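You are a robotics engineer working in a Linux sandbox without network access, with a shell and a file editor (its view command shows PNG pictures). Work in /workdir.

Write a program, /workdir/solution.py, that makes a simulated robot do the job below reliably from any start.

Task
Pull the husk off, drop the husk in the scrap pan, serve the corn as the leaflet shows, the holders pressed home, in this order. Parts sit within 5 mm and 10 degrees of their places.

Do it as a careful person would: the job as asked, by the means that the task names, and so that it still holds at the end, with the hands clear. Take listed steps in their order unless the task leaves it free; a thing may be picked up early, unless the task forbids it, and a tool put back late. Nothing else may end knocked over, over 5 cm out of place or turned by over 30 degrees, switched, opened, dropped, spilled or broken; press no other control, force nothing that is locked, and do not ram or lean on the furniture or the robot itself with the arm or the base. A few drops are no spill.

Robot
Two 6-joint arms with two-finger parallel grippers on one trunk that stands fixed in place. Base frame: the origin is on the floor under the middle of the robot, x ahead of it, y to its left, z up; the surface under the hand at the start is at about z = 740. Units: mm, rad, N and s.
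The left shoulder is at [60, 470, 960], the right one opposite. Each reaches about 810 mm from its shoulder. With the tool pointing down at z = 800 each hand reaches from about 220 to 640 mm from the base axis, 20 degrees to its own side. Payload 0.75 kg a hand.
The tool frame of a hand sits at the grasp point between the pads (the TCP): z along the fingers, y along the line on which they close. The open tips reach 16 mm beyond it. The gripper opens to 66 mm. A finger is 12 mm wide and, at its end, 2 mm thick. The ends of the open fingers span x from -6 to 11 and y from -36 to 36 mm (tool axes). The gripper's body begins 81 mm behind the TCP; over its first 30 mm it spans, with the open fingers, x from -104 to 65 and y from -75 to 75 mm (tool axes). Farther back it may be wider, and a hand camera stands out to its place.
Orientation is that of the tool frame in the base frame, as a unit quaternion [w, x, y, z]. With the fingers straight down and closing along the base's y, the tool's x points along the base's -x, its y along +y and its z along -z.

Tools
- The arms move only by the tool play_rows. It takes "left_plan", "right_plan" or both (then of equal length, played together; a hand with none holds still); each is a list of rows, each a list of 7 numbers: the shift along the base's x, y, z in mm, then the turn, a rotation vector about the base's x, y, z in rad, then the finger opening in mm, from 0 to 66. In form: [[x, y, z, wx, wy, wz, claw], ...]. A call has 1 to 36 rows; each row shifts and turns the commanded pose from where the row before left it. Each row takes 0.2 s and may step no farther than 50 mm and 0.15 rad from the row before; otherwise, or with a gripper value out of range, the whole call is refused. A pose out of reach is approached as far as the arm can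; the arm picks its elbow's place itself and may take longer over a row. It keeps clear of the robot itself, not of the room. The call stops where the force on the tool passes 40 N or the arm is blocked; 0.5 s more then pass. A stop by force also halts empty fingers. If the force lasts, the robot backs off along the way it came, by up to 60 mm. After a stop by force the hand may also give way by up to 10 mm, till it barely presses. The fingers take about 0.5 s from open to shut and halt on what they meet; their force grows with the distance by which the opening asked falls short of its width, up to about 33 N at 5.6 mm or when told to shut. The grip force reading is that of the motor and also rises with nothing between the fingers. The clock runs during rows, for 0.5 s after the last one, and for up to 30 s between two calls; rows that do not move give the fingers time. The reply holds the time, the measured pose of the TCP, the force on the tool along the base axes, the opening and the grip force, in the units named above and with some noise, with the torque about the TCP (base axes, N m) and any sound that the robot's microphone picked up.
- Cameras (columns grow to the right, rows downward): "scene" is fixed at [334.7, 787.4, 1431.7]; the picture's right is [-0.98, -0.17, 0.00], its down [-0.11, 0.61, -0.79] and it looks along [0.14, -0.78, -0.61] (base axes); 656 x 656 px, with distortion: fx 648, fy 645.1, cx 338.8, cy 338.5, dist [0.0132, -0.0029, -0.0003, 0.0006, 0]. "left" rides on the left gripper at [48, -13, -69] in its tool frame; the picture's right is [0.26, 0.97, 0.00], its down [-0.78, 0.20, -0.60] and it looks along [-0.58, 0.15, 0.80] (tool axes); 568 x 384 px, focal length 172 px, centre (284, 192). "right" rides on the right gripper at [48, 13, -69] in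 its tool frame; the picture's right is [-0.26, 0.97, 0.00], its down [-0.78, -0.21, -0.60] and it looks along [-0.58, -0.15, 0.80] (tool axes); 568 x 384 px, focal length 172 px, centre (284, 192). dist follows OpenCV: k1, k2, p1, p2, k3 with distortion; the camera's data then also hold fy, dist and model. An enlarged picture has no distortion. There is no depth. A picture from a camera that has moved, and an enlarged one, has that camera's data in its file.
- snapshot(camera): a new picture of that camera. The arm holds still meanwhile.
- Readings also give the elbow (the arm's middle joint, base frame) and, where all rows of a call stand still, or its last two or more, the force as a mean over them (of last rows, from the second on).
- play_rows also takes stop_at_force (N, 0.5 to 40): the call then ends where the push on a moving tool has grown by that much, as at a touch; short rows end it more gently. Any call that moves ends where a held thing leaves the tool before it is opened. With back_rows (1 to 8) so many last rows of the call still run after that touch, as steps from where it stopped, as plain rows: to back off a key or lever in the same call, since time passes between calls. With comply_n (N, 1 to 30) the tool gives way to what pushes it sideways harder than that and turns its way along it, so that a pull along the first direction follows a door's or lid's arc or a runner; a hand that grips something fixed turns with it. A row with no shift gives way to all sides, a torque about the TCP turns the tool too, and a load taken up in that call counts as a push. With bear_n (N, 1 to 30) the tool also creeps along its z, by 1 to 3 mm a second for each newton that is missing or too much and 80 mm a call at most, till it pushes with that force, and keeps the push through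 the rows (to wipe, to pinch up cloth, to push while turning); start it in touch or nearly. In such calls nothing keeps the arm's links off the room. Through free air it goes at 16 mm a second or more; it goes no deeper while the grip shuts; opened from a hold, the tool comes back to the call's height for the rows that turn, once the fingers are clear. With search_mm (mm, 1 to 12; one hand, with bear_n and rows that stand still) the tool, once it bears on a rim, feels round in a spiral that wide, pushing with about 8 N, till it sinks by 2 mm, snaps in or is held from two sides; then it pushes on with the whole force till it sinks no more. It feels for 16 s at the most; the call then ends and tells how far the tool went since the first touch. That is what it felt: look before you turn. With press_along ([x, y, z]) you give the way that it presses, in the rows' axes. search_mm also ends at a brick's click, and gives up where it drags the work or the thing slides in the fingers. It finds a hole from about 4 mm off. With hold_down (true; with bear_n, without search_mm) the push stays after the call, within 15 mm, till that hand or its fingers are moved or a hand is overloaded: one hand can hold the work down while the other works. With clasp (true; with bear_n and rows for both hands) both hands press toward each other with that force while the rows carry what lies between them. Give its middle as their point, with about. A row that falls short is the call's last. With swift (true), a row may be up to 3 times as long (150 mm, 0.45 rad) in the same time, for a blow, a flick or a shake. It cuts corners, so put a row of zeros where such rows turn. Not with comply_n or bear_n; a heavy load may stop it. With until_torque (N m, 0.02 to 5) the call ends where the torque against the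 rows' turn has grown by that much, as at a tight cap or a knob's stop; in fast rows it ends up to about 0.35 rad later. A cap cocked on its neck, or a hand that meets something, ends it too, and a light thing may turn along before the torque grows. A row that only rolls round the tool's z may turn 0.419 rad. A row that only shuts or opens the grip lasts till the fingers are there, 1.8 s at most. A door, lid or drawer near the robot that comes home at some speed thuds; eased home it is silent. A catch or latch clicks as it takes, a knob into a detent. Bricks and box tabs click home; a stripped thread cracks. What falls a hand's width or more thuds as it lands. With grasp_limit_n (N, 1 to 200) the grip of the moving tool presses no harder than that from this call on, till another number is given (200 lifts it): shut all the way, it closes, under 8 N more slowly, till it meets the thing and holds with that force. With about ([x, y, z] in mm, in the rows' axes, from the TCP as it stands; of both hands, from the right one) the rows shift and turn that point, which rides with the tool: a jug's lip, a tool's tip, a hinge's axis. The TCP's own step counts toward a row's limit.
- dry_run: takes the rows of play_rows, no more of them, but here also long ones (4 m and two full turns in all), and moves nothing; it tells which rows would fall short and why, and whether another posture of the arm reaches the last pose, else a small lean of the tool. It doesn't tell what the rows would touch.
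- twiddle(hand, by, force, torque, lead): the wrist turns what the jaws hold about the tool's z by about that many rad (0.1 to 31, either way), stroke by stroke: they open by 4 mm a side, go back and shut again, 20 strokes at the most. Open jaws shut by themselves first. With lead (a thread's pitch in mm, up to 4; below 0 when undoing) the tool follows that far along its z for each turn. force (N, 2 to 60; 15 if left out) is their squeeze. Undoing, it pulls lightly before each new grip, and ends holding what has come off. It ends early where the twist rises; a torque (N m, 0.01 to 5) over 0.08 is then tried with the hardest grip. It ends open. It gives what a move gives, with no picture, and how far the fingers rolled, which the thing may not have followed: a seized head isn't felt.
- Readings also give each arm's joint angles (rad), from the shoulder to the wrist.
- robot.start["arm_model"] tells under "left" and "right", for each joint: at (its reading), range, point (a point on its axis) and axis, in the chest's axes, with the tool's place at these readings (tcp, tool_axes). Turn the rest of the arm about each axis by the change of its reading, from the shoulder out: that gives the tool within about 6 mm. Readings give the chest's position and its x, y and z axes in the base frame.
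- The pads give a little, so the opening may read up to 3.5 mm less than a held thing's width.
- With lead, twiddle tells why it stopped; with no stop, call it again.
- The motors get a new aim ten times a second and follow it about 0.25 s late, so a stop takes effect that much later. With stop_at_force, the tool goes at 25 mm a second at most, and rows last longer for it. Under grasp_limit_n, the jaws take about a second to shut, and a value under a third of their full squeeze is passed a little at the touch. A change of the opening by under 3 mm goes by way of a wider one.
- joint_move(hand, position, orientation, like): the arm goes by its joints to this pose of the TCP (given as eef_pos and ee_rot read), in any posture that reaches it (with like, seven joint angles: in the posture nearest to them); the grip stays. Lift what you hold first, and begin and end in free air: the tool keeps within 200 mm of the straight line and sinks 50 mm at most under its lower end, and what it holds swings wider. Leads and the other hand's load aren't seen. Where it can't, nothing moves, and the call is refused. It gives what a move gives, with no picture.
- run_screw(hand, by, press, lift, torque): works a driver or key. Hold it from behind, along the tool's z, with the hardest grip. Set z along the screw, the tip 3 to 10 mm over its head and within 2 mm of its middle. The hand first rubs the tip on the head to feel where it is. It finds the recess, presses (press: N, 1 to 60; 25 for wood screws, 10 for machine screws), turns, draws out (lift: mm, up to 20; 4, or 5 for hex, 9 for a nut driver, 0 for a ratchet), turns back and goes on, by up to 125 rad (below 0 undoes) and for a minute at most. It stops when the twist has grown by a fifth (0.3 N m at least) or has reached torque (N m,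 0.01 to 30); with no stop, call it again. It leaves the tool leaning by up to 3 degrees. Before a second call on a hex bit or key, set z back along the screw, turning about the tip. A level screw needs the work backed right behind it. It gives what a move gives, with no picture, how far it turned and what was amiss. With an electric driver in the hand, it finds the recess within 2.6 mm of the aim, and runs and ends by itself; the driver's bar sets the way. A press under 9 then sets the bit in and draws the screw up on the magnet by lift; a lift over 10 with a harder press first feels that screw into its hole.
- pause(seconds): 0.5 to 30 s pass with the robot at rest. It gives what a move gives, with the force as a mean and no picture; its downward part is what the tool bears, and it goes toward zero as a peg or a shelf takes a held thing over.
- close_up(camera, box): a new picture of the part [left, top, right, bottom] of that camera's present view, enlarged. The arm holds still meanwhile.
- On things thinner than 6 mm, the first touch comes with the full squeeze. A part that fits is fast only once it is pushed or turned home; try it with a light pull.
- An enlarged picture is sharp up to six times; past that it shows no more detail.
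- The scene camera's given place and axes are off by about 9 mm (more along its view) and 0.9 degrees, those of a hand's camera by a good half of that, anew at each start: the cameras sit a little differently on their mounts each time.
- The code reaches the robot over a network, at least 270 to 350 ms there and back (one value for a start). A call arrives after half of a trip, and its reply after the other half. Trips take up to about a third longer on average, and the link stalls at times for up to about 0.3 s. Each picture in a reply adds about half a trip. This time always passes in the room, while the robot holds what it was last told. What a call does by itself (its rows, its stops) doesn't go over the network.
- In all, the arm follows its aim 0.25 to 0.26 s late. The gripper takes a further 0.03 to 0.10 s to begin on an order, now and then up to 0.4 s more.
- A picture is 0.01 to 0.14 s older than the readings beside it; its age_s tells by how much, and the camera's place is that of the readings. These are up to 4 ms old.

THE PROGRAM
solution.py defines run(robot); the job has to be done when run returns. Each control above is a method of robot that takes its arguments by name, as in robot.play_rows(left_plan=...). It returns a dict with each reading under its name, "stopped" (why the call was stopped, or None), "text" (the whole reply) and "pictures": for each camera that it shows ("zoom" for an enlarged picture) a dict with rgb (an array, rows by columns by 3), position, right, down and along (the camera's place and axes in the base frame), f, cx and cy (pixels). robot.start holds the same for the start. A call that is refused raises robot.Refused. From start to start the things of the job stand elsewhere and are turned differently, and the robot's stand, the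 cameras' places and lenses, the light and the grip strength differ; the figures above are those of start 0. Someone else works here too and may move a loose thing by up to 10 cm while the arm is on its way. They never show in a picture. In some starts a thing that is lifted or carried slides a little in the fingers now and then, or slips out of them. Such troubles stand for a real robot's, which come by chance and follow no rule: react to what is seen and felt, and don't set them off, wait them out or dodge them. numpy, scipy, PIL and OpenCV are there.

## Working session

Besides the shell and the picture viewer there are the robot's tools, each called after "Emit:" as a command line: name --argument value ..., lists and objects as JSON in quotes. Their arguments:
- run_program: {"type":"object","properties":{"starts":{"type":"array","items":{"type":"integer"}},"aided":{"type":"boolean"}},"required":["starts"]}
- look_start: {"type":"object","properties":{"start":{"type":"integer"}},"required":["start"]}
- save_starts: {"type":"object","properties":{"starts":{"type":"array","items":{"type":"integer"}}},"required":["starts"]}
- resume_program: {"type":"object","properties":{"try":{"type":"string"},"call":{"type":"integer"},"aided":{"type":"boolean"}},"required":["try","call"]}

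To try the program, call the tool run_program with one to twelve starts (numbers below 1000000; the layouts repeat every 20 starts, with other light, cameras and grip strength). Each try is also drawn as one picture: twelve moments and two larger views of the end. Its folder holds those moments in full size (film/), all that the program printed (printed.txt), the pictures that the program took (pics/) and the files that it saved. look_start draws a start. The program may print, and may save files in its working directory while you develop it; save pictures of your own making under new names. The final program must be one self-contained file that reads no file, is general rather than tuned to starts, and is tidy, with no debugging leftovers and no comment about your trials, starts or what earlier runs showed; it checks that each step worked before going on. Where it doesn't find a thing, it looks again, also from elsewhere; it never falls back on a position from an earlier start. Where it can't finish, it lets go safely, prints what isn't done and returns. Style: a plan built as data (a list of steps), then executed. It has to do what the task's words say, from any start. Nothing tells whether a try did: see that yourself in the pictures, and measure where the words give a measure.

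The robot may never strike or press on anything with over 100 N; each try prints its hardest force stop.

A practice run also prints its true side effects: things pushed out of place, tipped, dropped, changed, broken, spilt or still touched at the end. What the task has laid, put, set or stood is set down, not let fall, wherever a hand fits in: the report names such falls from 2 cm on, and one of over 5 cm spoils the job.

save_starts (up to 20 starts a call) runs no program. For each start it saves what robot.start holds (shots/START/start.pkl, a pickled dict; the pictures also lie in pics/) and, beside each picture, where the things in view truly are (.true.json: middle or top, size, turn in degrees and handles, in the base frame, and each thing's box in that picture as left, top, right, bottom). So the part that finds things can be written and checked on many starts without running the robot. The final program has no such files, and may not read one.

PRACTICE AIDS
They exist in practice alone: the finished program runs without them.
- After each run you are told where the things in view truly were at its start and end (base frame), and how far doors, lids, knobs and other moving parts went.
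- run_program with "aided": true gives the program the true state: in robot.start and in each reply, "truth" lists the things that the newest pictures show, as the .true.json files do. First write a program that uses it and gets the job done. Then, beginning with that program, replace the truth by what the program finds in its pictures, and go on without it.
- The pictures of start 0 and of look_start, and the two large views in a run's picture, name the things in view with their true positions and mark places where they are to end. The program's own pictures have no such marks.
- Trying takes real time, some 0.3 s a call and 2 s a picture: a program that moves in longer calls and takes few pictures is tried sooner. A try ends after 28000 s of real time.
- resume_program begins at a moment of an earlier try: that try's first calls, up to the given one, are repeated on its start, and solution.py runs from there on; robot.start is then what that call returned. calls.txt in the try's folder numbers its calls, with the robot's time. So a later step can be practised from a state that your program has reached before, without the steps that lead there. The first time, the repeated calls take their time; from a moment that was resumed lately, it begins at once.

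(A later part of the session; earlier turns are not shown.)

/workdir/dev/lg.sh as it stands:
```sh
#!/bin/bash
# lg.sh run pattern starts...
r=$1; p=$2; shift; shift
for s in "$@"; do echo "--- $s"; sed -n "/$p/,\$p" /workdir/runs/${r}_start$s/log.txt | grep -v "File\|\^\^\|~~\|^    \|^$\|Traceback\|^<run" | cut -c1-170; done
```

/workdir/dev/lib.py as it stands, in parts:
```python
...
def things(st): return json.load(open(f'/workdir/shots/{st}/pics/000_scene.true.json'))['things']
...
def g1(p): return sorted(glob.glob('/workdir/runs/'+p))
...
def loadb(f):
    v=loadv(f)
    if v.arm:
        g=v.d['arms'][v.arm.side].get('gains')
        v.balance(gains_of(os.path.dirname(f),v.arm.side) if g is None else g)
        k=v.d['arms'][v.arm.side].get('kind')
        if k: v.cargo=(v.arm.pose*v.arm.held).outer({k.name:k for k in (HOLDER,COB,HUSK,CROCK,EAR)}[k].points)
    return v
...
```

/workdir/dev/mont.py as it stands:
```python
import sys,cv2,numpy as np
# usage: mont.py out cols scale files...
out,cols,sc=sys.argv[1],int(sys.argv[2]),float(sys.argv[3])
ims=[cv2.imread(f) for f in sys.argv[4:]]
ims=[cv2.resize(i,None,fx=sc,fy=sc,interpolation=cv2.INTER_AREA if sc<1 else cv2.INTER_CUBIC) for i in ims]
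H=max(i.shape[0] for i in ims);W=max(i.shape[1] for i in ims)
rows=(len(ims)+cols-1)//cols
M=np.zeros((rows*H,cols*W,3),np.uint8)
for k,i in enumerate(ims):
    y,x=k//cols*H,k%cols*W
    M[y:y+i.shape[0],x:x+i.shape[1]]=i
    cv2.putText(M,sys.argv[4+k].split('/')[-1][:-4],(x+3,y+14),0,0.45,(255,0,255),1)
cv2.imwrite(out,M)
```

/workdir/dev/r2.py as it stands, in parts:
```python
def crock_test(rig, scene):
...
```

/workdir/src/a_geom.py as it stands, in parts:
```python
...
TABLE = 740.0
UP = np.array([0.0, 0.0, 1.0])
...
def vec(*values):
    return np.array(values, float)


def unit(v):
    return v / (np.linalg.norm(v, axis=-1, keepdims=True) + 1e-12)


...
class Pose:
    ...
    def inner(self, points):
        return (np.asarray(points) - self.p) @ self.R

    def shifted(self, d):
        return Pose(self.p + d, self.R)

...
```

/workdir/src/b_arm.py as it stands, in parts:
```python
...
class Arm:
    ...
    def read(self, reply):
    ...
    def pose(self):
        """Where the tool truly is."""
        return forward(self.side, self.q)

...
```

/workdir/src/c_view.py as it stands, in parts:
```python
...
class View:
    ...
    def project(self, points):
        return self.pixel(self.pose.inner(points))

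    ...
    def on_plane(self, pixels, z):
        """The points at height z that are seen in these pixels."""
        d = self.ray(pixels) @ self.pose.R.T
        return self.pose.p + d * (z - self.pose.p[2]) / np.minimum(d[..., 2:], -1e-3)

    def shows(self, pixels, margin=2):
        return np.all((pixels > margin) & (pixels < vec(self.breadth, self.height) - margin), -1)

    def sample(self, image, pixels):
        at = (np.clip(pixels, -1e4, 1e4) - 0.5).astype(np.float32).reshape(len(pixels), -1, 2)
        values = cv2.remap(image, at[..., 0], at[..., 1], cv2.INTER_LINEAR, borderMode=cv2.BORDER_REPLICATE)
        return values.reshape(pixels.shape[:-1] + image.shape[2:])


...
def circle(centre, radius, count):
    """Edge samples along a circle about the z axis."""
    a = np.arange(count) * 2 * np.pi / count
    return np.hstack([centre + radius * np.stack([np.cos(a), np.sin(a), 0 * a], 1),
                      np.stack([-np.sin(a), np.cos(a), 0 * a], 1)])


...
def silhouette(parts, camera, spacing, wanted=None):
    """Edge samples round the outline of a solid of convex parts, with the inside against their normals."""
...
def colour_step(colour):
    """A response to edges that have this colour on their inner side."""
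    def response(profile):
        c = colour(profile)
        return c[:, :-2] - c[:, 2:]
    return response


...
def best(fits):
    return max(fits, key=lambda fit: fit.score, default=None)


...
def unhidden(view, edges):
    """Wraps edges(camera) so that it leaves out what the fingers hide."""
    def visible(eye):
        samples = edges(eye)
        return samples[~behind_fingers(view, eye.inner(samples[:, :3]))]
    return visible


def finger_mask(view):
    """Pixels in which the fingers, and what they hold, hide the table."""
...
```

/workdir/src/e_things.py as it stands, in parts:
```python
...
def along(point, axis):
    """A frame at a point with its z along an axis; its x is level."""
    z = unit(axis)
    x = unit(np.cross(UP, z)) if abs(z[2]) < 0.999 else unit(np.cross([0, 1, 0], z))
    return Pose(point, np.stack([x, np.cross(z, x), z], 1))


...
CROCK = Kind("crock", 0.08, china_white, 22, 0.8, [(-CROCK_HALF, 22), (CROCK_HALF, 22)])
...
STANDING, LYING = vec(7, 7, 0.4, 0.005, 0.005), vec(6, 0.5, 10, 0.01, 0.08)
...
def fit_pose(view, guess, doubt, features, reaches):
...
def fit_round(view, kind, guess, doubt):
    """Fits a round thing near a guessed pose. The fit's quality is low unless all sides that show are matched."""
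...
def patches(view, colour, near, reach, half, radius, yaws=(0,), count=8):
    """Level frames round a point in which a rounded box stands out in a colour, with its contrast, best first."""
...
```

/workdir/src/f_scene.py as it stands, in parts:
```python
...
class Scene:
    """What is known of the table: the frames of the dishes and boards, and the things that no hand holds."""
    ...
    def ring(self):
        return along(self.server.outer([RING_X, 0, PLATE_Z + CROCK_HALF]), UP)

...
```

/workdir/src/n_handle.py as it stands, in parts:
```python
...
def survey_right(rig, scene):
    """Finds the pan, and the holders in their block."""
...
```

```bash
cd /workdir; dev/lg.sh 028 "===== crock" 64 | cut -c1-200; grep -A8 FEEL runs/028_start64/log.txt | head -20 | cut -c1-500; dev/lg.sh 028 "===== crock" 67 61| grep -v "\] down"; tail -12 runs/028_start61/log.txt
```

```text
--- 64
[117s #52] ===== crock
[117s #52] by right
[123s #54] search crock v018 [(0.81), (0.16), (0.15), (0.2), (0.11), (0.06), (0.34), (0.26), (0.33), (0.04)]
[123s #55] confirm crock 0.75 [ 361.6 -386.4  770.3] [-0. -0.  1.]
[129s #57] see crock v020 [(0.58), (0.58), (0.04)] [ 0.5 -1.5  0.2]
[140s #63] shut right crock 43.0 [ 0.4  1.2 -0.7]
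[140s #63] TRY (0, 0)
[159s #67] server v021 0.66 259 [-1.5  0.2  1.3 -0.1 -0.1 -0.3]
[159s #69] held crock v023 0.7 [ 2.1  0.6 -1.5] 35.0
[168s #72] down 18.5 [-1.4 -1.2 -3. ] [-1.7 -2.9  0.3]
[169s #73] down 16 [-2.2 -1.8 -6.2] [-6.4 -7.7  1.1]
[170s #74] down 14 [ 0.1  1.8 -2.6] [0.2 1.4 0.9]
[172s #75] down 12 [-0.4  0.1 -3.2] [-2.5 -3.5  0.9]
[174s #76] down 10 [-0.7 -0.4 -4. ] [-5.9 -7.3  0.9]
[175s #77] down 8 [-0.5 -0.1 -3.2] [-4.4 -3.9  1. ]
[176s #78] down 6 [2.6 1.6 0.6] [-2.3 -2.9 -0.2]
[176s #78] set down 6 [2.6 1.6 6.6] [-2.3 -2.9 -0.2]
[176s #79] STOPPED play_rows stopped in row 2 (right hand): it sank and bears again, or is held from two sides; the commanded pose is now the measured one
[184s #79] FEEL clock: 183.5
left_eef_pos: [343.0, 332.3, 949.2]
left_ee_rot: [-0.046, -0.703, 0.706, -0.068]
left_contact_force: [1.6, -0.4, 0.3]
left_mean force: [1.14, -0.27, -0.36]
left_wrist_torque: [0.07, 0.1, -0.03]
left_gripper_width: 25.7
left_gripper_force: 0.0
left_joint angles: [0.365, -0.127, 0.0, 2.105, 0.159, 1.084, 1.862]
left_elbow: [80.1, 462.9, 1265.0]
right_eef_pos: [557.0, 27.4, 782.6]
right_ee_rot: [-0.084, 0.897, 0.292, 0.322]
right_contact_force: [1.1, 2.7, 3.8]
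right_mean force: [-2.37, -2.35, 7.67]
right_wrist_torque: [-0.1, 0.2, -0.01]
right_gripper_width: 42.8
right_gripper_force: 
[184s #79] after feel [2.8 2.3 0.4] [1.1 2.7 3.8]
[203s #87] truth [('corn server', [435.0, 5.0, 749.0], 0), ('butter crock', [568.0, 23.0, 766.0], 0)]
[216s #90] see crock v026 [(0.8)] [2.4 1.2 0.3]
[224s #94] shut right crock 42.8 [-0.7  0.4 -0.2]
[224s #94] TRY (3, 0)
[226s #96] server v027 0.68 277 [ 0.4 -0.   1.1 -0.1 -0.1  0. ]
[226s #98] held crock v029 0.68 [ 0.7  0.6 -0.1] 35.0
[234s #101] down 18.5 [-1.8 -2.6 -5.7] [-6.  -5.9  0.3]
[236s #102] down 16 [-1.  -1.9 -6.5] [-7.4 -7.7  1.1]
[237s #103] down 14 [ 1.6  1.4 -2.6] [0.3 0.  1. ]
[239s #104] down 12 [-0.2  0.1 -4.3] [-2.1 -3.2  0.6]
[240s #105] down 10 [-0.2  0.  -3.5] [-4.8 -5.   0.6]
[242s #106] down 8 [ 0.1  0.3 -1.6] [-4.6 -4.4  2.5]
[242s #106] set down 8 [0.1 0.3 6.4] [-4.6 -4.4  2.5]
[260s #107] FEEL clock: 259.9
left_eef_pos: [342.5, 332.6, 949.1]
left_ee_rot: [-0.047, -0.703, 0.707, -0.064]
left_contact_force: [-0.7, 0.2, -0.5]
left_mean force: [-0.12, 0.11, 0.1]
left_wrist_torque: [-0.04, -0.01, -0.01]
left_gripper_width: 25.7
left_gripper_force: 0.0
left_joint angles: [0.365, -0.126, 0.0, 2.103, 0.157, 1.089, 1.862]
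left_elbow: [80.0, 461.9, 1265.0]
right_eef_pos: [552.8, 27.1, 785.7]
right_ee_rot: [-0.07, 0.91, 0.255, 0.318]
right_contact_force: [-5.2, -11.2, 10.7]
right_mean force: [-0.45, -1.97, 8.51]
right_wrist_torque: [-0.09, -0.06, -0.07]
right_gripper_width: 42.8
right_gripper_
[260s #107] after feel [-1.   1.3  0.4] [ -5.2 -11.2  10.7]
[280s #115] truth [('corn server', [433.0, 4.0, 749.0], 0), ('butter crock', [564.0, 21.0, 766.0], 0)]
[293s #118] see crock v032 [(0.8)] [-1.7 -1.   0.4]
[303s #124] shut right crock 42.5 [-0.3  0.7 -0. ]
[303s #124] TRY (-3, 0)
[306s #126] server v033 0.66 261 [-0.8 -1.   1.1 -0.  -0.1 -0.2]
[306s #128] held crock v035 0.72 [ 0.8  0.9 -0.9] 34.0
[314s #131] down 18.5 [-1.7 -0.6 -4.5] [-2.3 -3.3  0.9]
[315s #132] down 16 [-1.4 -0.9 -4.2] [-4.  -4.4  1.1]
[317s #133] down 14 [ 0.2  1.  -3. ] [ 2.7  2.2 -0.4]
[318s #134] down 12 [-0.2  0.6 -2.3] [-2.2 -2.7  1.2]
[320s #135] down 10 [-0.1  1.3 -2. ] [2.  2.3 1.8]
[321s #136] down 8 [ 0.2  0.8 -0.3] [-4.1 -4.8  2.4]
[321s #136] set down 8 [0.2 0.8 7.7] [-4.1 -4.8  2.4]
[339s #137] FEEL clock: 339.2
left_eef_pos: [342.5, 332.7, 949.1]
left_ee_rot: [-0.047, -0.703, 0.707, -0.064]
left_contact_force: [0.9, 0.4, 0.3]
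left_mean force: [0.03, -0.04, -0.03]
left_wrist_torque: [-0.02, 0.01, 0.0]
left_gripper_width: 25.7
left_gripper_force: 0.0
left_joint angles: [0.365, -0.126, 0.0, 2.103, 0.157, 1.089, 1.862]
left_elbow: [80.0, 461.9, 1265.0]
right_eef_pos: [554.2, 24.7, 785.4]
right_ee_rot: [-0.079, 0.903, 0.284, 0.314]
right_contact_force: [-3.5, -2.3, 10.1]
right_mean force: [-0.9, -1.36, 8.46]
right_wrist_torque: [-0.25, -0.03, -0.17]
right_gripper_width: 42.5
right_gripper_for
[339s #137] after feel [0.8 0.1 1. ] [-3.5 -2.3 10.1]
[358s #145] truth [('corn server', [432.0, 3.0, 749.0], 0), ('butter crock', [565.0, 21.0, 766.0], 0)]
[372s #148] see crock v038 [(0.77)] [-0.2 -0.4  0.3]
[383s #154] shut right crock 42.3 [ 1.  -0.7 -0.4]
[383s #154] TRY (0, 3)
[385s #156] server v039 0.66 260 [-0.6 -1.7  1.1 -0.1 -0.2 -0.3]
[385s #158] held crock v041 0.73 [ 1.2  0.8 -0.6] 35.0
[394s #161] down 18.5 [-1.5 -0.7 -3.7] [-2.1 -3.8  1.5]
[395s #162] down 16 [-1.8 -1.1 -5.1] [-6.4 -6.9 -0.4]
[397s #163] down 14 [-1.3 -1.  -4.9] [-4.7 -5.2  1.1]
[398s #164] down 12 [-0.9  0.  -4.3] [-5.2 -5.7  1.1]
[400s #165] down 10 [-0.3  0.7 -2.2] [-3.3 -5.1  1.5]
[401s #166] down 8 [0.5 1.4 0. ] [-0.7 -1.5  2.7]
[401s #166] set down 8 [0.5 1.4 8. ] [-0.7 -1.5  2.7]
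[401s #167] STOPPED play_rows stopped in row 2 (right hand): it sank and bears again, or is held from two sides; the commanded pose is now the measured one
[406s #167] FEEL clock: 405.7
left_eef_pos: [342.5, 332.7, 949.1]
left_ee_rot: [-0.047, -0.703, 0.707, -0.064]
left_contact_force: [0.2, 0.4, 1.4]
left_mean force: [0.02, -0.04, 0.02]
left_wrist_torque: [0.02, 0.01, 0.03]
left_gripper_width: 25.7
left_gripper_force: 0.0
left_joint angles: [0.365, -0.126, 0.0, 2.103, 0.157, 1.089, 1.862]
left_elbow: [80.0, 461.9, 1265.0]
right_eef_pos: [553.9, 24.3, 785.3]
right_ee_rot: [-0.082, 0.899, 0.295, 0.312]
right_contact_force: [2.0, 4.8, 1.5]
right_mean force: [-4.72, -5.38, 7.12]
right_wrist_torque: [-0.19, 0.19, 0.02]
right_gripper_width: 42.3
right_gripper_force: 3
[406s #167] after feel [1.4 2.2 1.4] [2.  4.8 1.5]
[425s #175] truth [('corn server', [433.0, 3.0, 749.0], 0), ('butter crock', [565.0, 21.0, 766.0], 0)]
[438s #178] see crock v044 [(0.79)] [1.1 1.7 0.5]
[443s #180] shut right crock 42.3 [1.3 0.2 0.4]
[443s #180] TRY (0, 0)
[445s #182] server v045 0.66 264 [ 0.6  0.1  1.  -0.1 -0.2  0. ]
[445s #184] held crock v047 0.72 [ 1.3  0.8 -0.5] 35.0
[453s #187] down 18.5 [-0.9  1.1  0.7] [2.  0.9 0.9]
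[455s #188] down 16 [-1.1  1.   0.8] [1.1 0.1 1.2]
[456s #189] down 14 [-0.7 -0.3 -1.9] [ 0.4 -1.5  0.7]
[458s #190] down 12 [-1.4 -0.9 -3.1] [-1.7 -3.   0.9]
[459s #191] down 10 [-1.2 -1.  -3.5] [-4.8 -6.7  0.9]
[461s #192] down 8 [ 0.9  0.3 -2.6] [2.1 0.7 0. ]
[462s #193] down 6 [-0.7 -0.1 -3.4] [-4.4 -3.5  0.6]
[464s #194] down 4 [ 0.5  1.3 -0.4] [-7.2 -7.2  1.3]
[465s #195] down 2 [1.3 2.  2. ] [-3.6 -3.4  0.4]
[465s #195] set down 2 [1.3 2.  4. ] [-3.6 -3.4  0.4]
[482s #201] truth [('corn server', [433.0, 3.0, 749.0], 0), ('butter crock', [565.0, 21.0, 766.0], 0)]
[495s #204] see crock v050 [(0.8)] [0.5 1.7 0.4]
[503s #208] shut right crock 42.3 [-0.5  0.7 -1.3]
[184s #79] FEEL clock: 183.5
left_eef_pos: [343.0, 332.3, 949.2]
left_ee_rot: [-0.046, -0.703, 0.706, -0.068]
left_contact_force: [1.6, -0.4, 0.3]
left_mean force: [1.14, -0.27, -0.36]
left_wrist_torque: [0.07, 0.1, -0.03]
left_gripper_width: 25.7
left_gripper_force: 0.0
left_joint angles: [0.365, -0.127, 0.0, 2.105, 0.159, 1.084, 1.862]
--
[260s #107] FEEL clock: 259.9
left_eef_pos: [342.5, 332.6, 949.1]
left_ee_rot: [-0.047, -0.703, 0.707, -0.064]
left_contact_force: [-0.7, 0.2, -0.5]
left_mean force: [-0.12, 0.11, 0.1]
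left_wrist_torque: [-0.04, -0.01, -0.01]
left_gripper_width: 25.7
left_gripper_force: 0.0
left_joint angles: [0.365, -0.126, 0.0, 2.103, 0.157, 1.089, 1.862]
--
--- 67
[83s #34] ===== crock
[83s #34] by left
[88s #36] search crock v015 [(0.75), (0.15), (0.13), (0.2), (0.12), (0.05), (0.04), (0.11), (0.3), (0.09)]
[88s #37] confirm crock 0.85 [ 354.1 -392.6  770.2] [ 0. -0.  1.]
[94s #39] see crock v017 [(0.92)] [ 0.8 -1.1  0.4]
[102s #43] shut right crock 42.8 [0.8 0.8 0.1]
[102s #43] aside [314. 100. 758.] [0. 0. 1.]
[134s #55] set down 6 [1.  2.5 7.1] [-0.5 -3.4  1.4]
[153s #61] see crock v018 [(0.59), (0.59), (0.11)] [1.6 0.3 0.2]
[161s #66] shut left crock 43.0 [-0.1 -0.6 -0.8]
[161s #66] TRY (0, 0)
[174s #69] server v019 0.56 223 [-1.9 -0.   0.9 -0.  -0.1  0. ]
[174s #71] held crock v021 0.79 [ 1.2 -0.2 -0.8] 35.0
[190s #80] set down 6 [ 2.2 -0.9  6.1] [-7.1  6.  -0.1]
[208s #81] FEEL clock: 208.4
left_eef_pos: [576.1, 44.1, 782.6]
left_ee_rot: [0.006, 0.949, 0.048, 0.311]
left_contact_force: [-5.2, 5.4, 9.8]
left_mean force: [-2.56, 1.47, 8.73]
left_wrist_torque: [0.14, -0.1, 0.05]
left_gripper_width: 43.0
left_gripper_force: 26.4
left_joint angles: [0.824, 1.148, 0.0, 0.71, -0.593, 0.927, -1.939]
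left_elbow: [262.9, 251.0, 1029.0]
right_eef_pos: [335.6, -328.8, 953.7]
right_ee_rot: [-0.08, 0.71, 0.697, 0.067]
right_contact_force: [-0.4, 0.0, 0.1]
right_mean force: [0.69, 0.26, -0.3]
right_wrist_torque: [0.02, -0.03, -0.01]
right_gripper_width: 52.4
right_gripper_force: 0.
[208s #81] after feel [ 4.3 -1.3  0.5] [-5.2  5.4  9.8]
[227s #89] truth [('corn server', [452.0, 12.0, 749.0], 0), ('butter crock', [582.0, 45.0, 766.0], 0)]
[230s #91] see crock v024 [(0.94)] [ 3.4 -0.4  0.4]
[241s #97] shut left crock 42.3 [-0.   0.2 -0.8]
[241s #97] TRY (3, 0)
[253s #100] server v025 0.56 220 [ 1.   0.1  1.2 -0.  -0.1 -0.1]
[253s #102] held crock v027 0.72 [ 0.2 -0.3  0.1] 35.0
[269s #110] set down 8 [ 0.6 -1.2  6.8] [-0.7  1.4  1.8]
[269s #111] STOPPED play_rows stopped in row 2 (left hand): it sank and bears again, or is held from two sides; the commanded pose is now the measured one
[274s #111] FEEL clock: 273.7
left_eef_pos: [574.0, 44.8, 784.0]
left_ee_rot: [0.001, 0.95, 0.028, 0.312]
left_contact_force: [-3.6, 2.6, 1.5]
left_mean force: [-5.94, 4.81, 7.52]
left_wrist_torque: [-0.13, 0.02, -0.05]
left_gripper_width: 42.3
left_gripper_force: 27.0
left_joint angles: [0.826, 1.129, 0.0, 0.745, -0.6, 0.909, -1.97]
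left_elbow: [260.9, 252.2, 1034.0]
right_eef_pos: [335.7, -329.1, 954.3]
right_ee_rot: [-0.079, 0.711, 0.696, 0.069]
right_contact_force: [0.0, 0.7, -0.1]
right_mean force: [0.25, -0.07, -0.01]
right_wrist_torque: [0.01, 0.0, 0.02]
right_gripper_width: 52.4
right_gripper_force: 0.
[274s #111] after feel [ 2.  -0.   0.6] [-3.6  2.6  1.5]
[292s #119] truth [('corn server', [452.0, 12.0, 749.0], 0), ('butter crock', [581.0, 45.0, 766.0], 0)]
[296s #121] see crock v030 [(0.88)] [0.9 0.8 0.5]
[303s #125] shut left crock 42.6 [ 0.8 -0.4 -0.1]
[303s #125] TRY (-3, 0)
[315s #128] server v031 0.57 227 [ 0.4  0.2  1.1 -0.  -0.1 -0. ]
[315s #130] held crock v033 0.74 [ 0.8 -0.1  0.4] 35.0
[332s #139] set down 6 [ 1.1 -0.2  6.7] [-5.   6.4  3.7]
[350s #140] FEEL clock: 350.2
left_eef_pos: [570.4, 46.3, 784.3]
left_ee_rot: [0.005, 0.948, 0.029, 0.318]
left_contact_force: [-10.2, 10.3, 11.2]
left_mean force: [0.12, 1.32, 8.53]
left_wrist_torque: [0.04, -0.18, 0.12]
left_gripper_width: 42.3
left_gripper_force: 26.9
left_joint angles: [0.829, 1.098, 0.0, 0.812, -0.628, 0.871, -1.927]
left_elbow: [258.9, 253.1, 1044.1]
right_eef_pos: [335.7, -329.1, 954.4]
right_ee_rot: [-0.079, 0.711, 0.696, 0.069]
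right_contact_force: [-0.3, -0.4, 0.0]
right_mean force: [0.07, 0.05, -0.04]
right_wrist_torque: [0.0, 0.01, -0.01]
right_gripper_width: 52.4
right_gripper_for
[350s #140] after feel [-2.   1.2  0.3] [-10.2  10.3  11.2]
[368s #148] truth [('corn server', [450.0, 13.0, 749.0], 0), ('butter crock', [577.0, 46.0, 766.0], 0)]
[372s #150] see crock v036 [(0.89)] [-3.6  1.8  0.5]
[381s #155] shut left crock 42.8 [ 0.9 -0.8 -0.1]
[381s #155] TRY (0, 3)
[393s #158] server v037 0.57 224 [-2.   1.4  0.8 -0.1 -0.1  0.4]
[393s #160] held crock v039 0.74 [ 0.9 -0.1  0.3] 35.0
[410s #169] set down 6 [ 0.9 -0.6  6. ] [-6.3  6.   2.4]
[428s #170] FEEL clock: 428.2
left_eef_pos: [573.4, 46.5, 784.5]
left_ee_rot: [0.001, 0.953, 0.046, 0.3]
left_contact_force: [-14.3, 12.0, 12.9]
left_mean force: [-2.04, 1.0, 8.55]
left_wrist_torque: [0.06, -0.17, 0.09]
left_gripper_width: 42.8
left_gripper_force: 27.3
left_joint angles: [0.822, 1.138, 0.0, 0.714, -0.571, 0.948, -1.965]
left_elbow: [261.9, 252.1, 1032.3]
right_eef_pos: [335.7, -329.1, 954.4]
right_ee_rot: [-0.079, 0.711, 0.696, 0.069]
right_contact_force: [-0.1, -0.1, -0.3]
right_mean force: [0.02, -0.03, -0.04]
right_wrist_torque: [0.0, 0.0, 0.02]
right_gripper_width: 52.4
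right_gripper_force
[428s #170] after feel [ 2.9 -0.4  0.6] [-14.3  12.   12.9]
[446s #178] truth [('corn server', [449.0, 13.0, 749.0], 0), ('butter crock', [579.0, 47.0, 766.0], 0)]
[450s #180] see crock v042 [(0.91)] [1.4 0.9 0.5]
[454s #182] shut left crock 42.8 [ 0.5 -0.6  0.5]
[454s #182] TRY (0, 0)
[467s #185] server v043 0.55 217 [-0.5  0.4  1.2 -0.1 -0.1  0.2]
[467s #187] held crock v045 0.73 [ 0.6 -0.2  0.5] 35.0
[487s #198] set down 2 [ 1.5 -1.2  2.4] [-2.3  2.1 -0.1]
[502s #204] truth [('corn server', [449.0, 13.0, 749.0], 0), ('butter crock', [578.0, 47.0, 766.0], 0)]
[506s #206] see crock v048 [(0.87)] [ 1.  -0.5  0.5]
[516s #212] shut left crock 42.6 [ 0.3  0.5 -1.1]
--- 61
[82s #34] ===== crock
[82s #34] by right
[87s #36] search crock v015 [(0.8), (0.12), (0.23), (0.2), (0.19), (0.22), (0.05), (0.25), (0.49), (0.27)]
[87s #37] confirm crock 0.69 [ 351.3 -390.7  769.9] [ 0. -0.  1.]
[93s #39] see crock v017 [(0.67)] [1.1 1.  0.3]
[99s #42] shut right crock 42.9 [ 0.8  1.4 -0.5]
[99s #42] TRY (0, 0)
[115s #45] server v018 0.74 236 [-1.5 -0.8  1.2  0.   0.  -0.1]
[115s #47] held crock v020 0.68 [ 0.6  0.8 -0.1] 35.0
[133s #57] set down 4 [1.6 1.6 2.7] [-7.9 -8.2  1.3]
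[149s #63] truth [('corn server', [455.0, 10.0, 749.0], 0), ('butter crock', [589.0, 3.0, 766.0], 0)]
[164s #67] see crock v023 [(0.85)] [1.8 1.2 0.5]
[174s #73] shut right crock 42.9 [-0.3 -0.4 -0.9]
[174s #73] TRY (3, 0)
[176s #75] server v024 0.74 256 [ 0.5 -0.2  1.5 -0.1 -0.   0. ]
[176s #77] held crock v026 0.73 [-0.3  0.9  0.1] 35.0
[191s #85] set down 8 [0.8 0.4 7. ] [-1.  -2.4  3.4]
[191s #86] STOPPED play_rows stopped in row 2 (right hand): it sank and bears again, or is held from two sides; the commanded pose is now the measured one
[196s #86] FEEL clock: 195.9
left_eef_pos: [347.6, 331.0, 950.5]
left_ee_rot: [-0.035, -0.683, 0.726, -0.067]
left_contact_force: [1.5, -0.6, -0.2]
left_mean force: [0.66, -0.47, -0.34]
left_wrist_torque: [0.05, 0.06, 0.01]
left_gripper_width: 66.0
left_gripper_force: 0.0
left_joint angles: [0.375, -0.117, 0.0, 2.089, 0.136, 1.08, 1.826]
left_elbow: [81.9, 461.0, 1264.9]
right_eef_pos: [583.6, -1.7, 785.7]
right_ee_rot: [-0.101, 0.914, 0.257, 0.299]
right_contact_force: [-3.6, -3.8, 2.3]
right_mean force: [-2.52, -1.51, 6.8]
right_wrist_torque: [0.09, -0.03, 0.0]
right_gripper_width: 42.9
right_gripper_force:
[196s #86] after feel [3.  0.9 0.6] [-3.6 -3.8  2.3]
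[215s #94] truth [('corn server', [455.0, 10.0, 749.0], 0), ('butter crock', [590.0, 2.0, 766.0], 0)]
[228s #97] see crock v029 [(0.82)] [ 2.  -0.1  0.4]
[234s #100] shut right crock 42.9 [-1.3  2.2 -0.6]
[234s #100] TRY (-3, 0)
[236s #102] server v030 0.75 259 [ 0.2 -0.4  1.6 -0.1 -0.  -0. ]
[236s #104] held crock v032 0.73 [ 0.1  0.8 -0.3] 35.0
[253s #113] set down 6 [-0.7  1.3  7.7] [-0.7 -1.9  2.8]
[271s #114] FEEL clock: 270.8
left_eef_pos: [347.0, 331.5, 950.2]
left_ee_rot: [-0.034, -0.683, 0.726, -0.068]
left_contact_force: [0.9, -0.7, 0.0]
left_mean force: [0.09, 0.0, -0.05]
left_wrist_torque: [-0.02, 0.01, 0.0]
left_gripper_width: 66.0
left_gripper_force: 0.0
left_joint angles: [0.374, -0.12, 0.0, 2.093, 0.136, 1.079, 1.824]
left_elbow: [82.0, 462.1, 1265.0]
right_eef_pos: [583.1, -2.0, 784.6]
right_ee_rot: [-0.102, 0.91, 0.258, 0.308]
right_contact_force: [8.1, 9.0, 6.5]
right_mean force: [-0.74, -0.12, 8.3]
right_wrist_torque: [0.01, 0.01, -0.06]
right_gripper_width: 42.6
right_gripper_force: 22.2
[271s #114] after feel [ 2.5  0.5 -0.2] [8.1 9.  6.5]
[271s #115] TEXT right hand out of reach, approached as far as the arm can: row 1 (row 1: the arm can't take that pose from this posture; short by 0.0 mm and 0.052 rad)
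[273s #115] CRASH crock Trouble('a move was cut short: out of reach')
    ~~~~~~~~^^^^^^^^^^^^^^^^^^^^^^^^^
  File "solution.py", line 444, in grip
    self.play({arm: []}, hold=1)
    ~~~~~~~~~^^^^^^^^^^^^^^^^^^^
  File "solution.py", line 2457, in play
    try: _play(rig, commands, hold)
         ~~~~~^^^^^^^^^^^^^^^^^^^^^
  File "solution.py", line 388, in play
    raise Trouble(f"a move was cut short: {self.reply['stopped'] or 'out of reach'}")
<run_path>.Trouble: a move was cut short: out of reach

[273s #115] CRASH crock Trouble('a move was cut short: out of reach')
```

```bash
cd /workdir; grep -B11 "set down 6 \[1.  2.5" runs/028_start67/log.txt | cut -c1-100; grep -A16 "271s #114. FEEL" runs/028_start61/log.txt | grep joint; ls runs/028_start64/*.png | sed -n 22,28p; python3 dev/mont.py dev/m1.png 3 0.8 runs/028_start64/v022*.png runs/028_start64/v024*.png runs/028_start64/v025*.png runs/028_start67/v020*.png runs/028_start67/v022*.png runs/028_start67/v023*.png; grep -n "row 1" runs/028_start61/calls.txt | cut -c1-300 | tail -3; sed -n 113,116p runs/028_start61/calls.txt | cut -c1-400
```

```text
[88s #37] confirm crock 0.85 [ 354.1 -392.6  770.2] [ 0. -0.  1.]
[94s #39] see crock v017 [(0.92)] [ 0.8 -1.1  0.4]
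[102s #43] shut right crock 42.8 [0.8 0.8 0.1]
[102s #43] aside [314. 100. 758.] [0. 0. 1.]
[125s #49] down 18.5 [-0.6 -2.5 -2.7] [-0.9 -2.   1. ]
[127s #50] down 16 [-1.4 -1.3 -3.1] [-0.3 -2.1  1.6]
[128s #51] down 14 [-0.1  0.6 -1.2] [ 0.2 -1.7  0.9]
[130s #52] down 12 [-0.1  0.3 -1.5] [ 0.3 -0.9  0.7]
[131s #53] down 10 [-0.5  0.2 -1.4] [-0.1 -1.3  2.1]
[133s #54] down 8 [-0.5  0.2 -1.8] [ 1.1 -1.   1.2]
[134s #55] down 6 [1.  2.5 1.1] [-0.5 -3.4  1.4]
[134s #55] set down 6 [1.  2.5 7.1] [-0.5 -3.4  1.4]
left_joint angles: [0.374, -0.12, 0.0, 2.093, 0.136, 1.079, 1.824]
runs/028_start64/v021_right_check_server.png
runs/028_start64/v022_right_crock_test.png
runs/028_start64/v023_right_see_held.png
runs/028_start64/v024_right_crock_test.png
runs/028_start64/v025_right_crock_test.png
runs/028_start64/v026_right_see.png
runs/028_start64/v027_right_check_server.png
113 252.8 s play_rows
114 270.8 s play_rows
115 273.1 s play_rows
```

View /workdir/dev/m1.png

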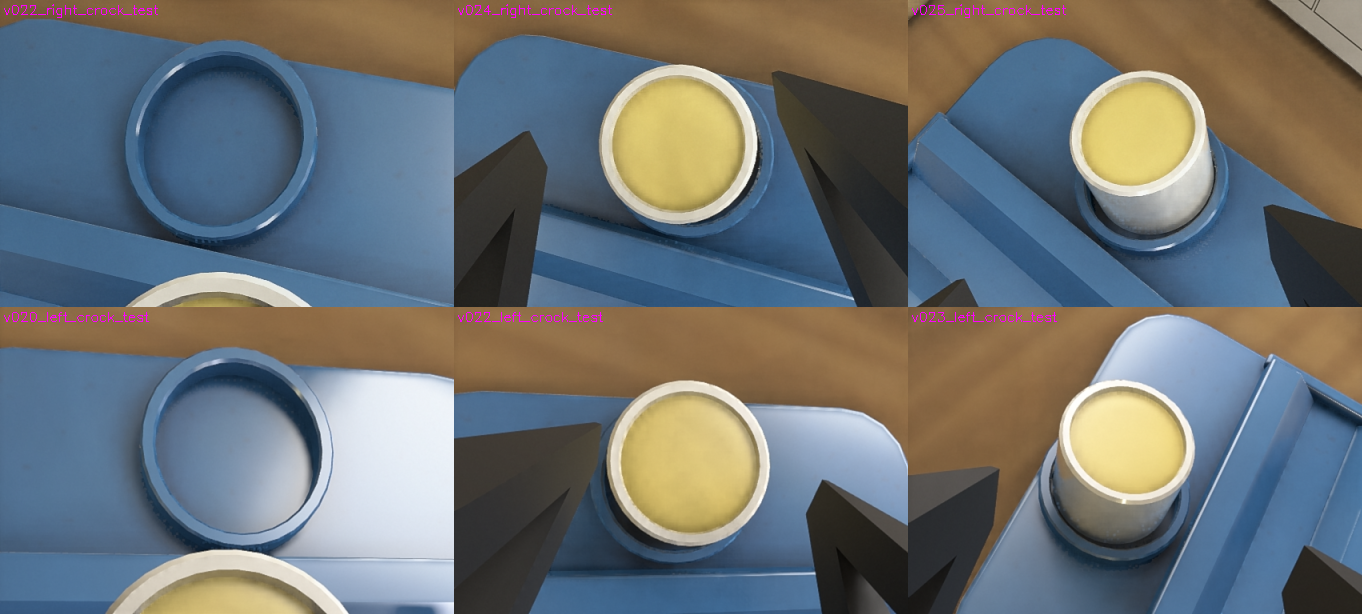

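```bash
cd /workdir/dev; cat > t70.py <<'EOF'
exec(open('lib.py').read())
for f in g1('028_start6*/v*crock_test.png')+g1('027_start65/v132*.png')+g1('027_start64/v126*.png')+g1('027_start67/v*_see.png')[-1:]:
    v=loadb(f)
    if v.cargo is not None: continue
    sc=Scene(); sc.server=v.server; ring=sc.ring()
    def outline(eye): return silhouette(CROCK.parts, eye, 1.0)
    fit=best(fit_pose(v,ring.shifted(dz*UP),vec(7,7,6,.005,.005),[(unhidden(v,outline),colour_step(china_white))],(6,3,1.5,.8,.6)) for dz in (0,5))
    f2=fit_round(v,CROCK,ring,vec(7,7,6,.005,.005))
    print(f.split('runs/')[1][:16],round(v.f),np.round(unit(v.pose.p-ring.p)[2],2),round(fit.share,2),fit.pose.p-ring.p,round(f2.quality,2),f2.pose.p-ring.p)
EOF
python3 t70.py
```

```text
028_start61/v021 654 1.0 0.99 [1.54 1.01 2.85] 0.98 [1.56 0.99 2.64]
028_start61/v022 740 0.86 0.7 [1.33 0.69 1.56] 0.74 [1.44 0.95 1.21]
028_start61/v027 595 0.99 0.97 [ 2.14 -0.36  2.83] 0.89 [ 2.16 -0.37  2.59]
028_start61/v028 717 0.86 0.66 [ 1.84 -0.58  2.06] 0.71 [ 1.91 -0.45  1.85]
028_start64/v024 642 0.99 0.98 [2.05 0.98 2.71] 0.92 [2.08 0.92 2.24]
028_start64/v025 794 0.88 0.7 [1.72 0.56 1.6 ] 0.74 [1.87 0.88 1.13]
028_start64/v030 531 0.99 0.13 [-3.49  3.4   3.9 ] 0.16 [-3.54  2.88  0.48]
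028_start64/v031 768 0.87 0.69 [-1.86 -2.13  1.76] 0.71 [-1.76 -1.93  1.45]
028_start64/v036 500 0.99 0.76 [ 0.36 -0.48  1.42] 0.89 [ 0.31 -0.47  1.98]
028_start64/v037 786 0.88 0.71 [-0.03 -1.22  1.6 ] 0.75 [ 0.1  -0.94  1.19]
028_start64/v042 660 0.99 0.98 [1.13 1.28 2.65] 0.9 [1.14 1.23 2.25]
028_start64/v043 768 0.87 0.71 [0.71 1.03 1.73] 0.75 [0.84 1.29 1.36]
028_start64/v048 702 1.0 0.99 [0.78 1.59 2.86] 0.9 [0.79 1.54 2.38]
028_start64/v049 775 0.87 0.7 [0.69 0.94 1.69] 0.75 [0.82 1.2  1.31]
028_start67/v022 536 0.99 0.98 [ 1.94 -0.65  2.36] 0.99 [ 1.97 -0.68  2.3 ]
028_start67/v023 742 0.86 0.56 [2.93 0.97 1.31] 0.6 [3.06 0.65 0.87]
028_start67/v028 660 0.99 0.98 [0.28 0.32 2.61] 0.98 [0.31 0.28 2.49]
028_start67/v029 745 0.87 0.56 [0.8  2.01 1.35] 0.58 [0.91 1.6  0.73]
028_start67/v034 508 0.98 0.95 [-4.33  1.51  2.36] 0.96 [-4.3   1.47  2.27]
028_start67/v035 733 0.86 0.29 [-2.32  0.47 -2.42] 0.35 [-2.65  0.59 -2.22]
028_start67/v040 508 0.99 0.95 [0.32 0.42 2.17] 0.96 [0.32 0.38 2.12]
028_start67/v041 733 0.86 0.58 [0.87 2.03 1.38] 0.61 [0.95 1.85 1.11]
028_start67/v046 702 0.99 0.98 [ 0.2  -0.83  2.48] 0.99 [ 0.22 -0.86  2.4 ]
028_start67/v047 729 0.85 0.54 [0.95 1.07 1.28] 0.57 [1.03 0.9  1.04]
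027_start65/v132 172 1.0 0.9 [0.08 2.87 6.33] 0.91 [0.07 2.87 6.28]
027_start64/v126 172 0.99 0.97 [2.49 0.59 3.24] 0.97 [2.48 0.61 3.13]
027_start67/v121 172 0.99 0.98 [ 0.87 -1.28  2.2 ] 0.98 [ 0.87 -1.29  2.14]
```

```bash
cd /workdir; python3 dev/mont.py dev/m1.png 2 1.0 runs/028_start64/v030*.png runs/027_start62/v101*.png runs/027_start62/v013*.png runs/027_start62/v102*.png; ls runs/027_start62/*.png | sed -n '12,15p;100,104p'; grep -n "search crock" runs/027_start62/log.txt | head -4 | cut -c1-170
```

```text
runs/027_start62/v011_right_calibrate.png
runs/027_start62/v012_right_calibrate.png
runs/027_start62/v013_right_survey_right.png
runs/027_start62/v014_right_survey_right.png
runs/027_start62/v099_left_holders_home.png
runs/027_start62/v100_left_holders_home.png
runs/027_start62/v101_right_search.png
runs/027_start62/v102_right_confirm.png
runs/027_start62/v103_right_search.png
241:[811s #448] search crock v101 [(0.25), (0.07), (0.14), (0.15), (0.07), (0.05), (0.17), (0.03), (0.03), (0.14)]
243:[814s #451] search crock v103 [(0.16), (0.36), (0.23), (0.12), (0.07), (0.08), (0.07), (0.17), (0.19), (0.23)]
247:[822s #457] search crock v107 [(0.22), (0.25), (0.37), (0.17), (0.34), (0.35), (0.14), (0.2), (0.29), (0.32)]
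251:[828s #462] search crock v111 [(0.34), (0.26), (0.23), (0.07), (0.24), (0.39), (0.07), (0.22), (0.21), (0.31)]
```

View /workdir/dev/m1.png

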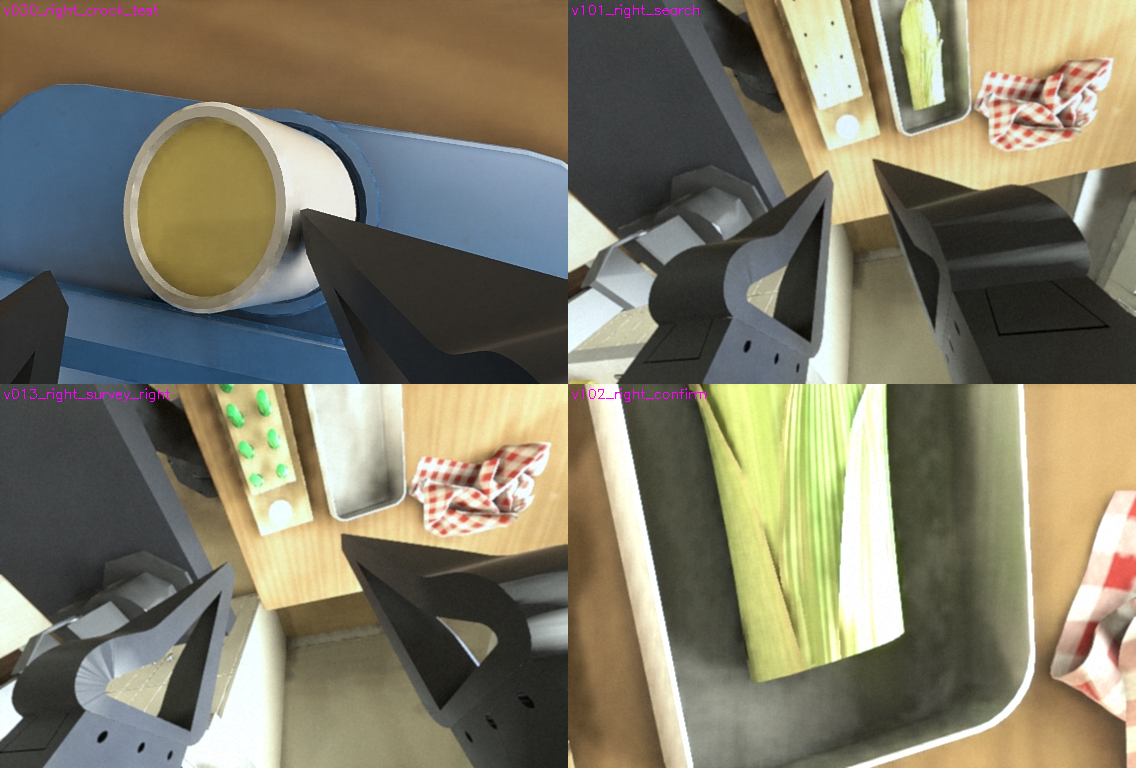

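```bash
cd /workdir/dev; cat > t71.py <<'EOF'
exec(open('lib.py').read())
def rims(view, near, reach, count):
    step=1.5
    span=np.arange(-reach-30, reach+30, step)
    ground=near+np.stack([*np.meshgrid(span,span),np.zeros((len(span),)*2)],-1)
    pixels=view.project(ground)
    seen=view.shows(pixels)&(view.sample(finger_mask(view).astype(np.uint8),pixels)==0)
    blue=np.where(seen,view.sample(view.image,pixels)[...,2],np.nan)
    def ring(r): return np.array([np.roll(blue,-np.round(p[1::-1]/step).astype(int),(0,1)) for p in circle(0,r,24)])
    rim=ring(20)
    outer=np.nan_to_num(np.clip((rim-ring(26))/0.06,-1,1)); inner=np.nan_to_num(np.clip((rim-ring(13))/0.06,-1,1))
    score=(outer.mean(0)+W*inner.mean(0))*(np.linalg.norm(ground-near,axis=-1)<reach)
    found=[]
    while len(found)<count:
        top=np.unravel_index(score.argmax(),score.shape); found.append((ground[top],score[top]))
        score[np.linalg.norm(ground-ground[top],axis=-1)<20]=-9
    return found
W=0.7
fs=g1('02[0-8]*/v*survey_right.png')+[f for f in g1('02[78]*/v*right_search.png')]
for f in fs:
    st=int(f.split('start')[1].split('/')[0]); v=loadb(f)
    t=[t for t in (v.truth or things(st%20)) if 'crock' in t['name']]
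    if not t: continue
    c=np.array(t[0].get('centre',t[0].get('middle')),float)
    if not v.shows(v.project(c),10) or c[1]>-300: continue
    spot=v.on_plane(v.centre+[0,-0.35*v.f],TABLE+35)*[1,1,0]
    if np.linalg.norm((spot-c)[:2])>215: continue
    P=patches(v,china_white,spot+770*UP,220,vec(22,22),22,count=40)
    r1=[i for i,(fr,_) in enumerate(P) if np.linalg.norm((fr.p-c)[:2])<14]
    t0=time.time(); Q=rims(v,spot+788*UP,220,40); t0=time.time()-t0
    r2=[i for i,(p,_) in enumerate(Q) if np.linalg.norm((p-c)[:2])<14]
    q=[round(float(fit_round(v,CROCK,along(p-18*UP,UP),STANDING).quality),2) for p,_ in Q[:4]]
    print(f.split('runs/')[1][:16],r1[:1],r2[:1],[round(float(s),2) for _,s in Q[:3]],q,round(t0,2))
EOF
python3 t71.py 2>&1 | tail -70
```

```text
021_start41/v013 [2] [1] [0.75, 0.74, 0.73] [0.42, 0.56, 0.34, 0.46] 0.14
021_start41/v014 [6] [6] [0.76, 0.76, 0.66] [0.38, 0.37, 0.15, 0.16] 0.14
021_start42/v013 [4] [1] [0.73, 0.72, 0.71] [0.23, 0.54, 0.15, 0.33] 0.14
021_start42/v014 [8] [3] [0.69, 0.66, 0.66] [0.16, 0.35, 0.16, 0.41] 0.15
021_start47/v013 [0] [0] [0.76, 0.73, 0.7] [0.53, 0.37, 0.25, 0.36] 0.14
021_start51/v013 [0] [0] [1.28, 0.79, 0.7] [0.74, 0.36, 0.3, 0.22] 0.13
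021_start51/v014 [] [0] [1.03, 0.78, 0.69] [0.58, 0.29, 0.23, 0.21] 0.13
021_start58/v013 [1] [0] [1.41, 0.74, 0.73] [0.68, 0.11, 0.08, 0.13] 0.13
021_start58/v014 [3] [0] [1.13, 0.77, 0.75] [0.48, 0.17, 0.14, 0.34] 0.13
024_start40/v013 [0] [0] [0.93, 0.74, 0.73] [0.7, 0.25, 0.07, 0.32] 0.14
024_start40/v014 [2] [0] [0.82, 0.69, 0.67] [0.56, 0.37, 0.11, 0.35] 0.14
024_start41/v013 [2] [1] [0.8, 0.75, 0.75] [0.4, 0.55, 0.32, 0.41] 0.14
024_start41/v014 [] [4] [0.78, 0.72, 0.71] [0.36, 0.37, 0.14, 0.13] 0.15
024_start42/v013 [4] [1] [0.74, 0.74, 0.69] [0.12, 0.53, 0.19, 0.24] 0.15
024_start42/v014 [9] [2] [0.78, 0.69, 0.65] [0.19, 0.37, 0.43, 0.17] 0.14
024_start47/v013 [0] [1] [0.77, 0.76, 0.75] [0.25, 0.56, 0.35, 0.34] 0.15
024_start51/v013 [0] [0] [1.28, 0.85, 0.7] [0.75, 0.37, 0.22, 0.29] 0.15
024_start51/v014 [] [0] [1.03, 0.78, 0.71] [0.65, 0.29, 0.15, 0.24] 0.14
024_start58/v013 [1] [0] [1.38, 0.76, 0.73] [0.7, 0.12, 0.12, 0.4] 0.15
024_start58/v014 [3] [0] [1.07, 0.79, 0.69] [0.48, 0.15, 0.34, 0.23] 0.15
026_start40/v013 [0] [0] [0.94, 0.68, 0.67] [0.65, 0.23, 0.32, 0.21] 0.15
026_start40/v014 [2] [0] [0.9, 0.7, 0.67] [0.57, 0.38, 0.11, 0.34] 0.15
026_start41/v013 [2] [1] [0.74, 0.74, 0.73] [0.33, 0.54, 0.4, 0.42] 0.15
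026_start41/v014 [] [6] [0.77, 0.76, 0.71] [0.37, 0.36, 0.15, 0.15] 0.15
026_start42/v013 [4] [0] [0.71, 0.67, 0.67] [0.55, 0.24, 0.1, 0.29] 0.15
026_start42/v014 [5] [2] [0.71, 0.66, 0.63] [0.15, 0.38, 0.42, 0.37] 0.15
026_start47/v013 [0] [1] [0.8, 0.79, 0.75] [0.35, 0.59, 0.38, 0.25] 0.15
026_start51/v013 [0] [0] [1.26, 0.82, 0.68] [0.64, 0.34, 0.29, 0.22] 0.15
026_start51/v014 [] [0] [1.05, 0.78, 0.7] [0.63, 0.28, 0.23, 0.14] 0.15
026_start58/v013 [1] [0] [1.41, 0.76, 0.71] [0.65, 0.38, 0.1, 0.19] 0.14
026_start58/v014 [4] [0] [1.05, 0.83, 0.72] [0.45, 0.14, 0.15, 0.34] 0.14
027_start60/v013 [1] [3] [0.82, 0.79, 0.72] [0.37, 0.14, 0.07, 0.6] 0.15
027_start60/v014 [1] [3] [0.83, 0.75, 0.74] [0.15, 0.39, 0.38, 0.61] 0.16
027_start61/v013 [0] [0] [1.53, 0.7, 0.67] [0.83, 0.36, 0.21, 0.34] 0.15
027_start61/v014 [0] [0] [1.05, 0.74, 0.71] [0.73, 0.38, 0.37, 0.14] 0.16
027_start62/v013 [21] [2] [0.82, 0.69, 0.68] [0.22, 0.18, 0.42, 0.02] 0.16
027_start62/v014 [22] [9] [0.78, 0.78, 0.7] [0.29, 0.1, 0.22, 0.36] 0.15
027_start63/v013 [0] [0] [1.38, 0.73, 0.65] [0.71, 0.42, 0.25, 0.24] 0.17
027_start64/v013 [0] [0] [1.4, 0.8, 0.78] [0.86, 0.35, 0.42, 0.24] 0.15
027_start64/v014 [1] [0] [1.15, 0.82, 0.78] [0.75, 0.18, 0.34, 0.35] 0.15
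027_start65/v013 [0] [2] [0.74, 0.72, 0.7] [0.37, 0.16, 0.72, 0.09] 0.15
027_start65/v014 [4] [2] [0.72, 0.69, 0.67] [0.36, 0.37, 0.59, 0.15] 0.17
027_start67/v013 [0] [0] [1.19, 0.76, 0.76] [0.75, 0.41, 0.32, 0.23] 0.16
027_start69/v013 [0] [0] [1.16, 0.78, 0.73] [0.8, 0.24, 0.32, 0.08] 0.15
028_start61/v013 [0] [0] [1.62, 0.7, 0.7] [0.79, 0.33, 0.36, 0.1] 0.15
028_start64/v013 [0] [0] [1.32, 0.79, 0.78] [0.84, 0.33, 0.4, 0.24] 0.15
028_start64/v014 [1] [0] [1.11, 0.8, 0.77] [0.73, 0.18, 0.34, 0.34] 0.16
028_start65/v013 [0] [1] [0.76, 0.69, 0.65] [0.34, 0.77, 0.09, 0.15] 0.16
028_start65/v014 [5] [2] [0.74, 0.72, 0.68] [0.35, 0.36, 0.59, 0.2] 0.16
028_start67/v013 [0] [0] [1.25, 0.73, 0.72] [0.75, 0.41, 0.23, 0.33] 0.17
027_start60/v059 [6] [4] [0.93, 0.79, 0.76] [0.34, 0.25, 0.2, 0.38] 0.15
027_start62/v101 [13] [4] [0.88, 0.85, 0.66] [0.37, 0.22, 0.31, 0.09] 0.16
027_start62/v103 [] [] [0.76, 0.75, 0.72] [0.15, 0.27, 0.11, 0.36] 0.15
027_start62/v107 [] [] [0.77, 0.75, 0.73] [0.14, 0.34, 0.07, 0.14] 0.16
027_start62/v126 [21] [3] [0.88, 0.8, 0.72] [0.38, 0.23, 0.09, 0.41] 0.18
027_start62/v129 [] [] [0.78, 0.72, 0.71] [0.24, 0.08, 0.11, 0.37] 0.19
027_start62/v134 [] [] [0.83, 0.79, 0.74] [0.29, 0.12, 0.11, 0.1] 0.16
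027_start62/v155 [17] [3] [0.85, 0.84, 0.72] [0.37, 0.22, 0.1, 0.47] 0.18
027_start62/v157 [] [] [0.76, 0.72, 0.71] [0.29, 0.16, 0.35, 0.14] 0.16
027_start62/v162 [] [] [0.75, 0.7, 0.67] [0.3, 0.26, 0.21, 0.25] 0.17
027_start62/v185 [18] [2] [0.84, 0.83, 0.64] [0.36, 0.22, 0.46, 0.32] 0.16
027_start62/v188 [] [] [0.77, 0.75, 0.69] [0.26, 0.23, 0.05, 0.14] 0.17
027_start62/v192 [] [] [0.84, 0.82, 0.72] [0.3, 0.35, 0.08, 0.11] 0.19
027_start64/v107 [0] [0] [1.4, 0.84, 0.78] [0.8, 0.41, 0.24, 0.17] 0.16
027_start65/v111 [2] [2] [0.77, 0.76, 0.72] [0.14, 0.34, 0.71, 0.18] 0.16
027_start67/v103 [0] [0] [1.15, 0.85, 0.78] [0.77, 0.45, 0.24, 0.15] 0.16
028_start61/v015 [0] [0] [1.52, 0.72, 0.71] [0.8, 0.35, 0.37, 0.52] 0.19
028_start64/v018 [0] [0] [1.37, 0.76, 0.73] [0.81, 0.42, 0.24, 0.33] 0.19
028_start65/v018 [0] [2] [0.74, 0.66, 0.65] [0.37, 0.21, 0.74, 0.11] 0.15
028_start67/v015 [0] [0] [1.21, 0.75, 0.74] [0.74, 0.41, 0.29, 0.25] 0.15
```

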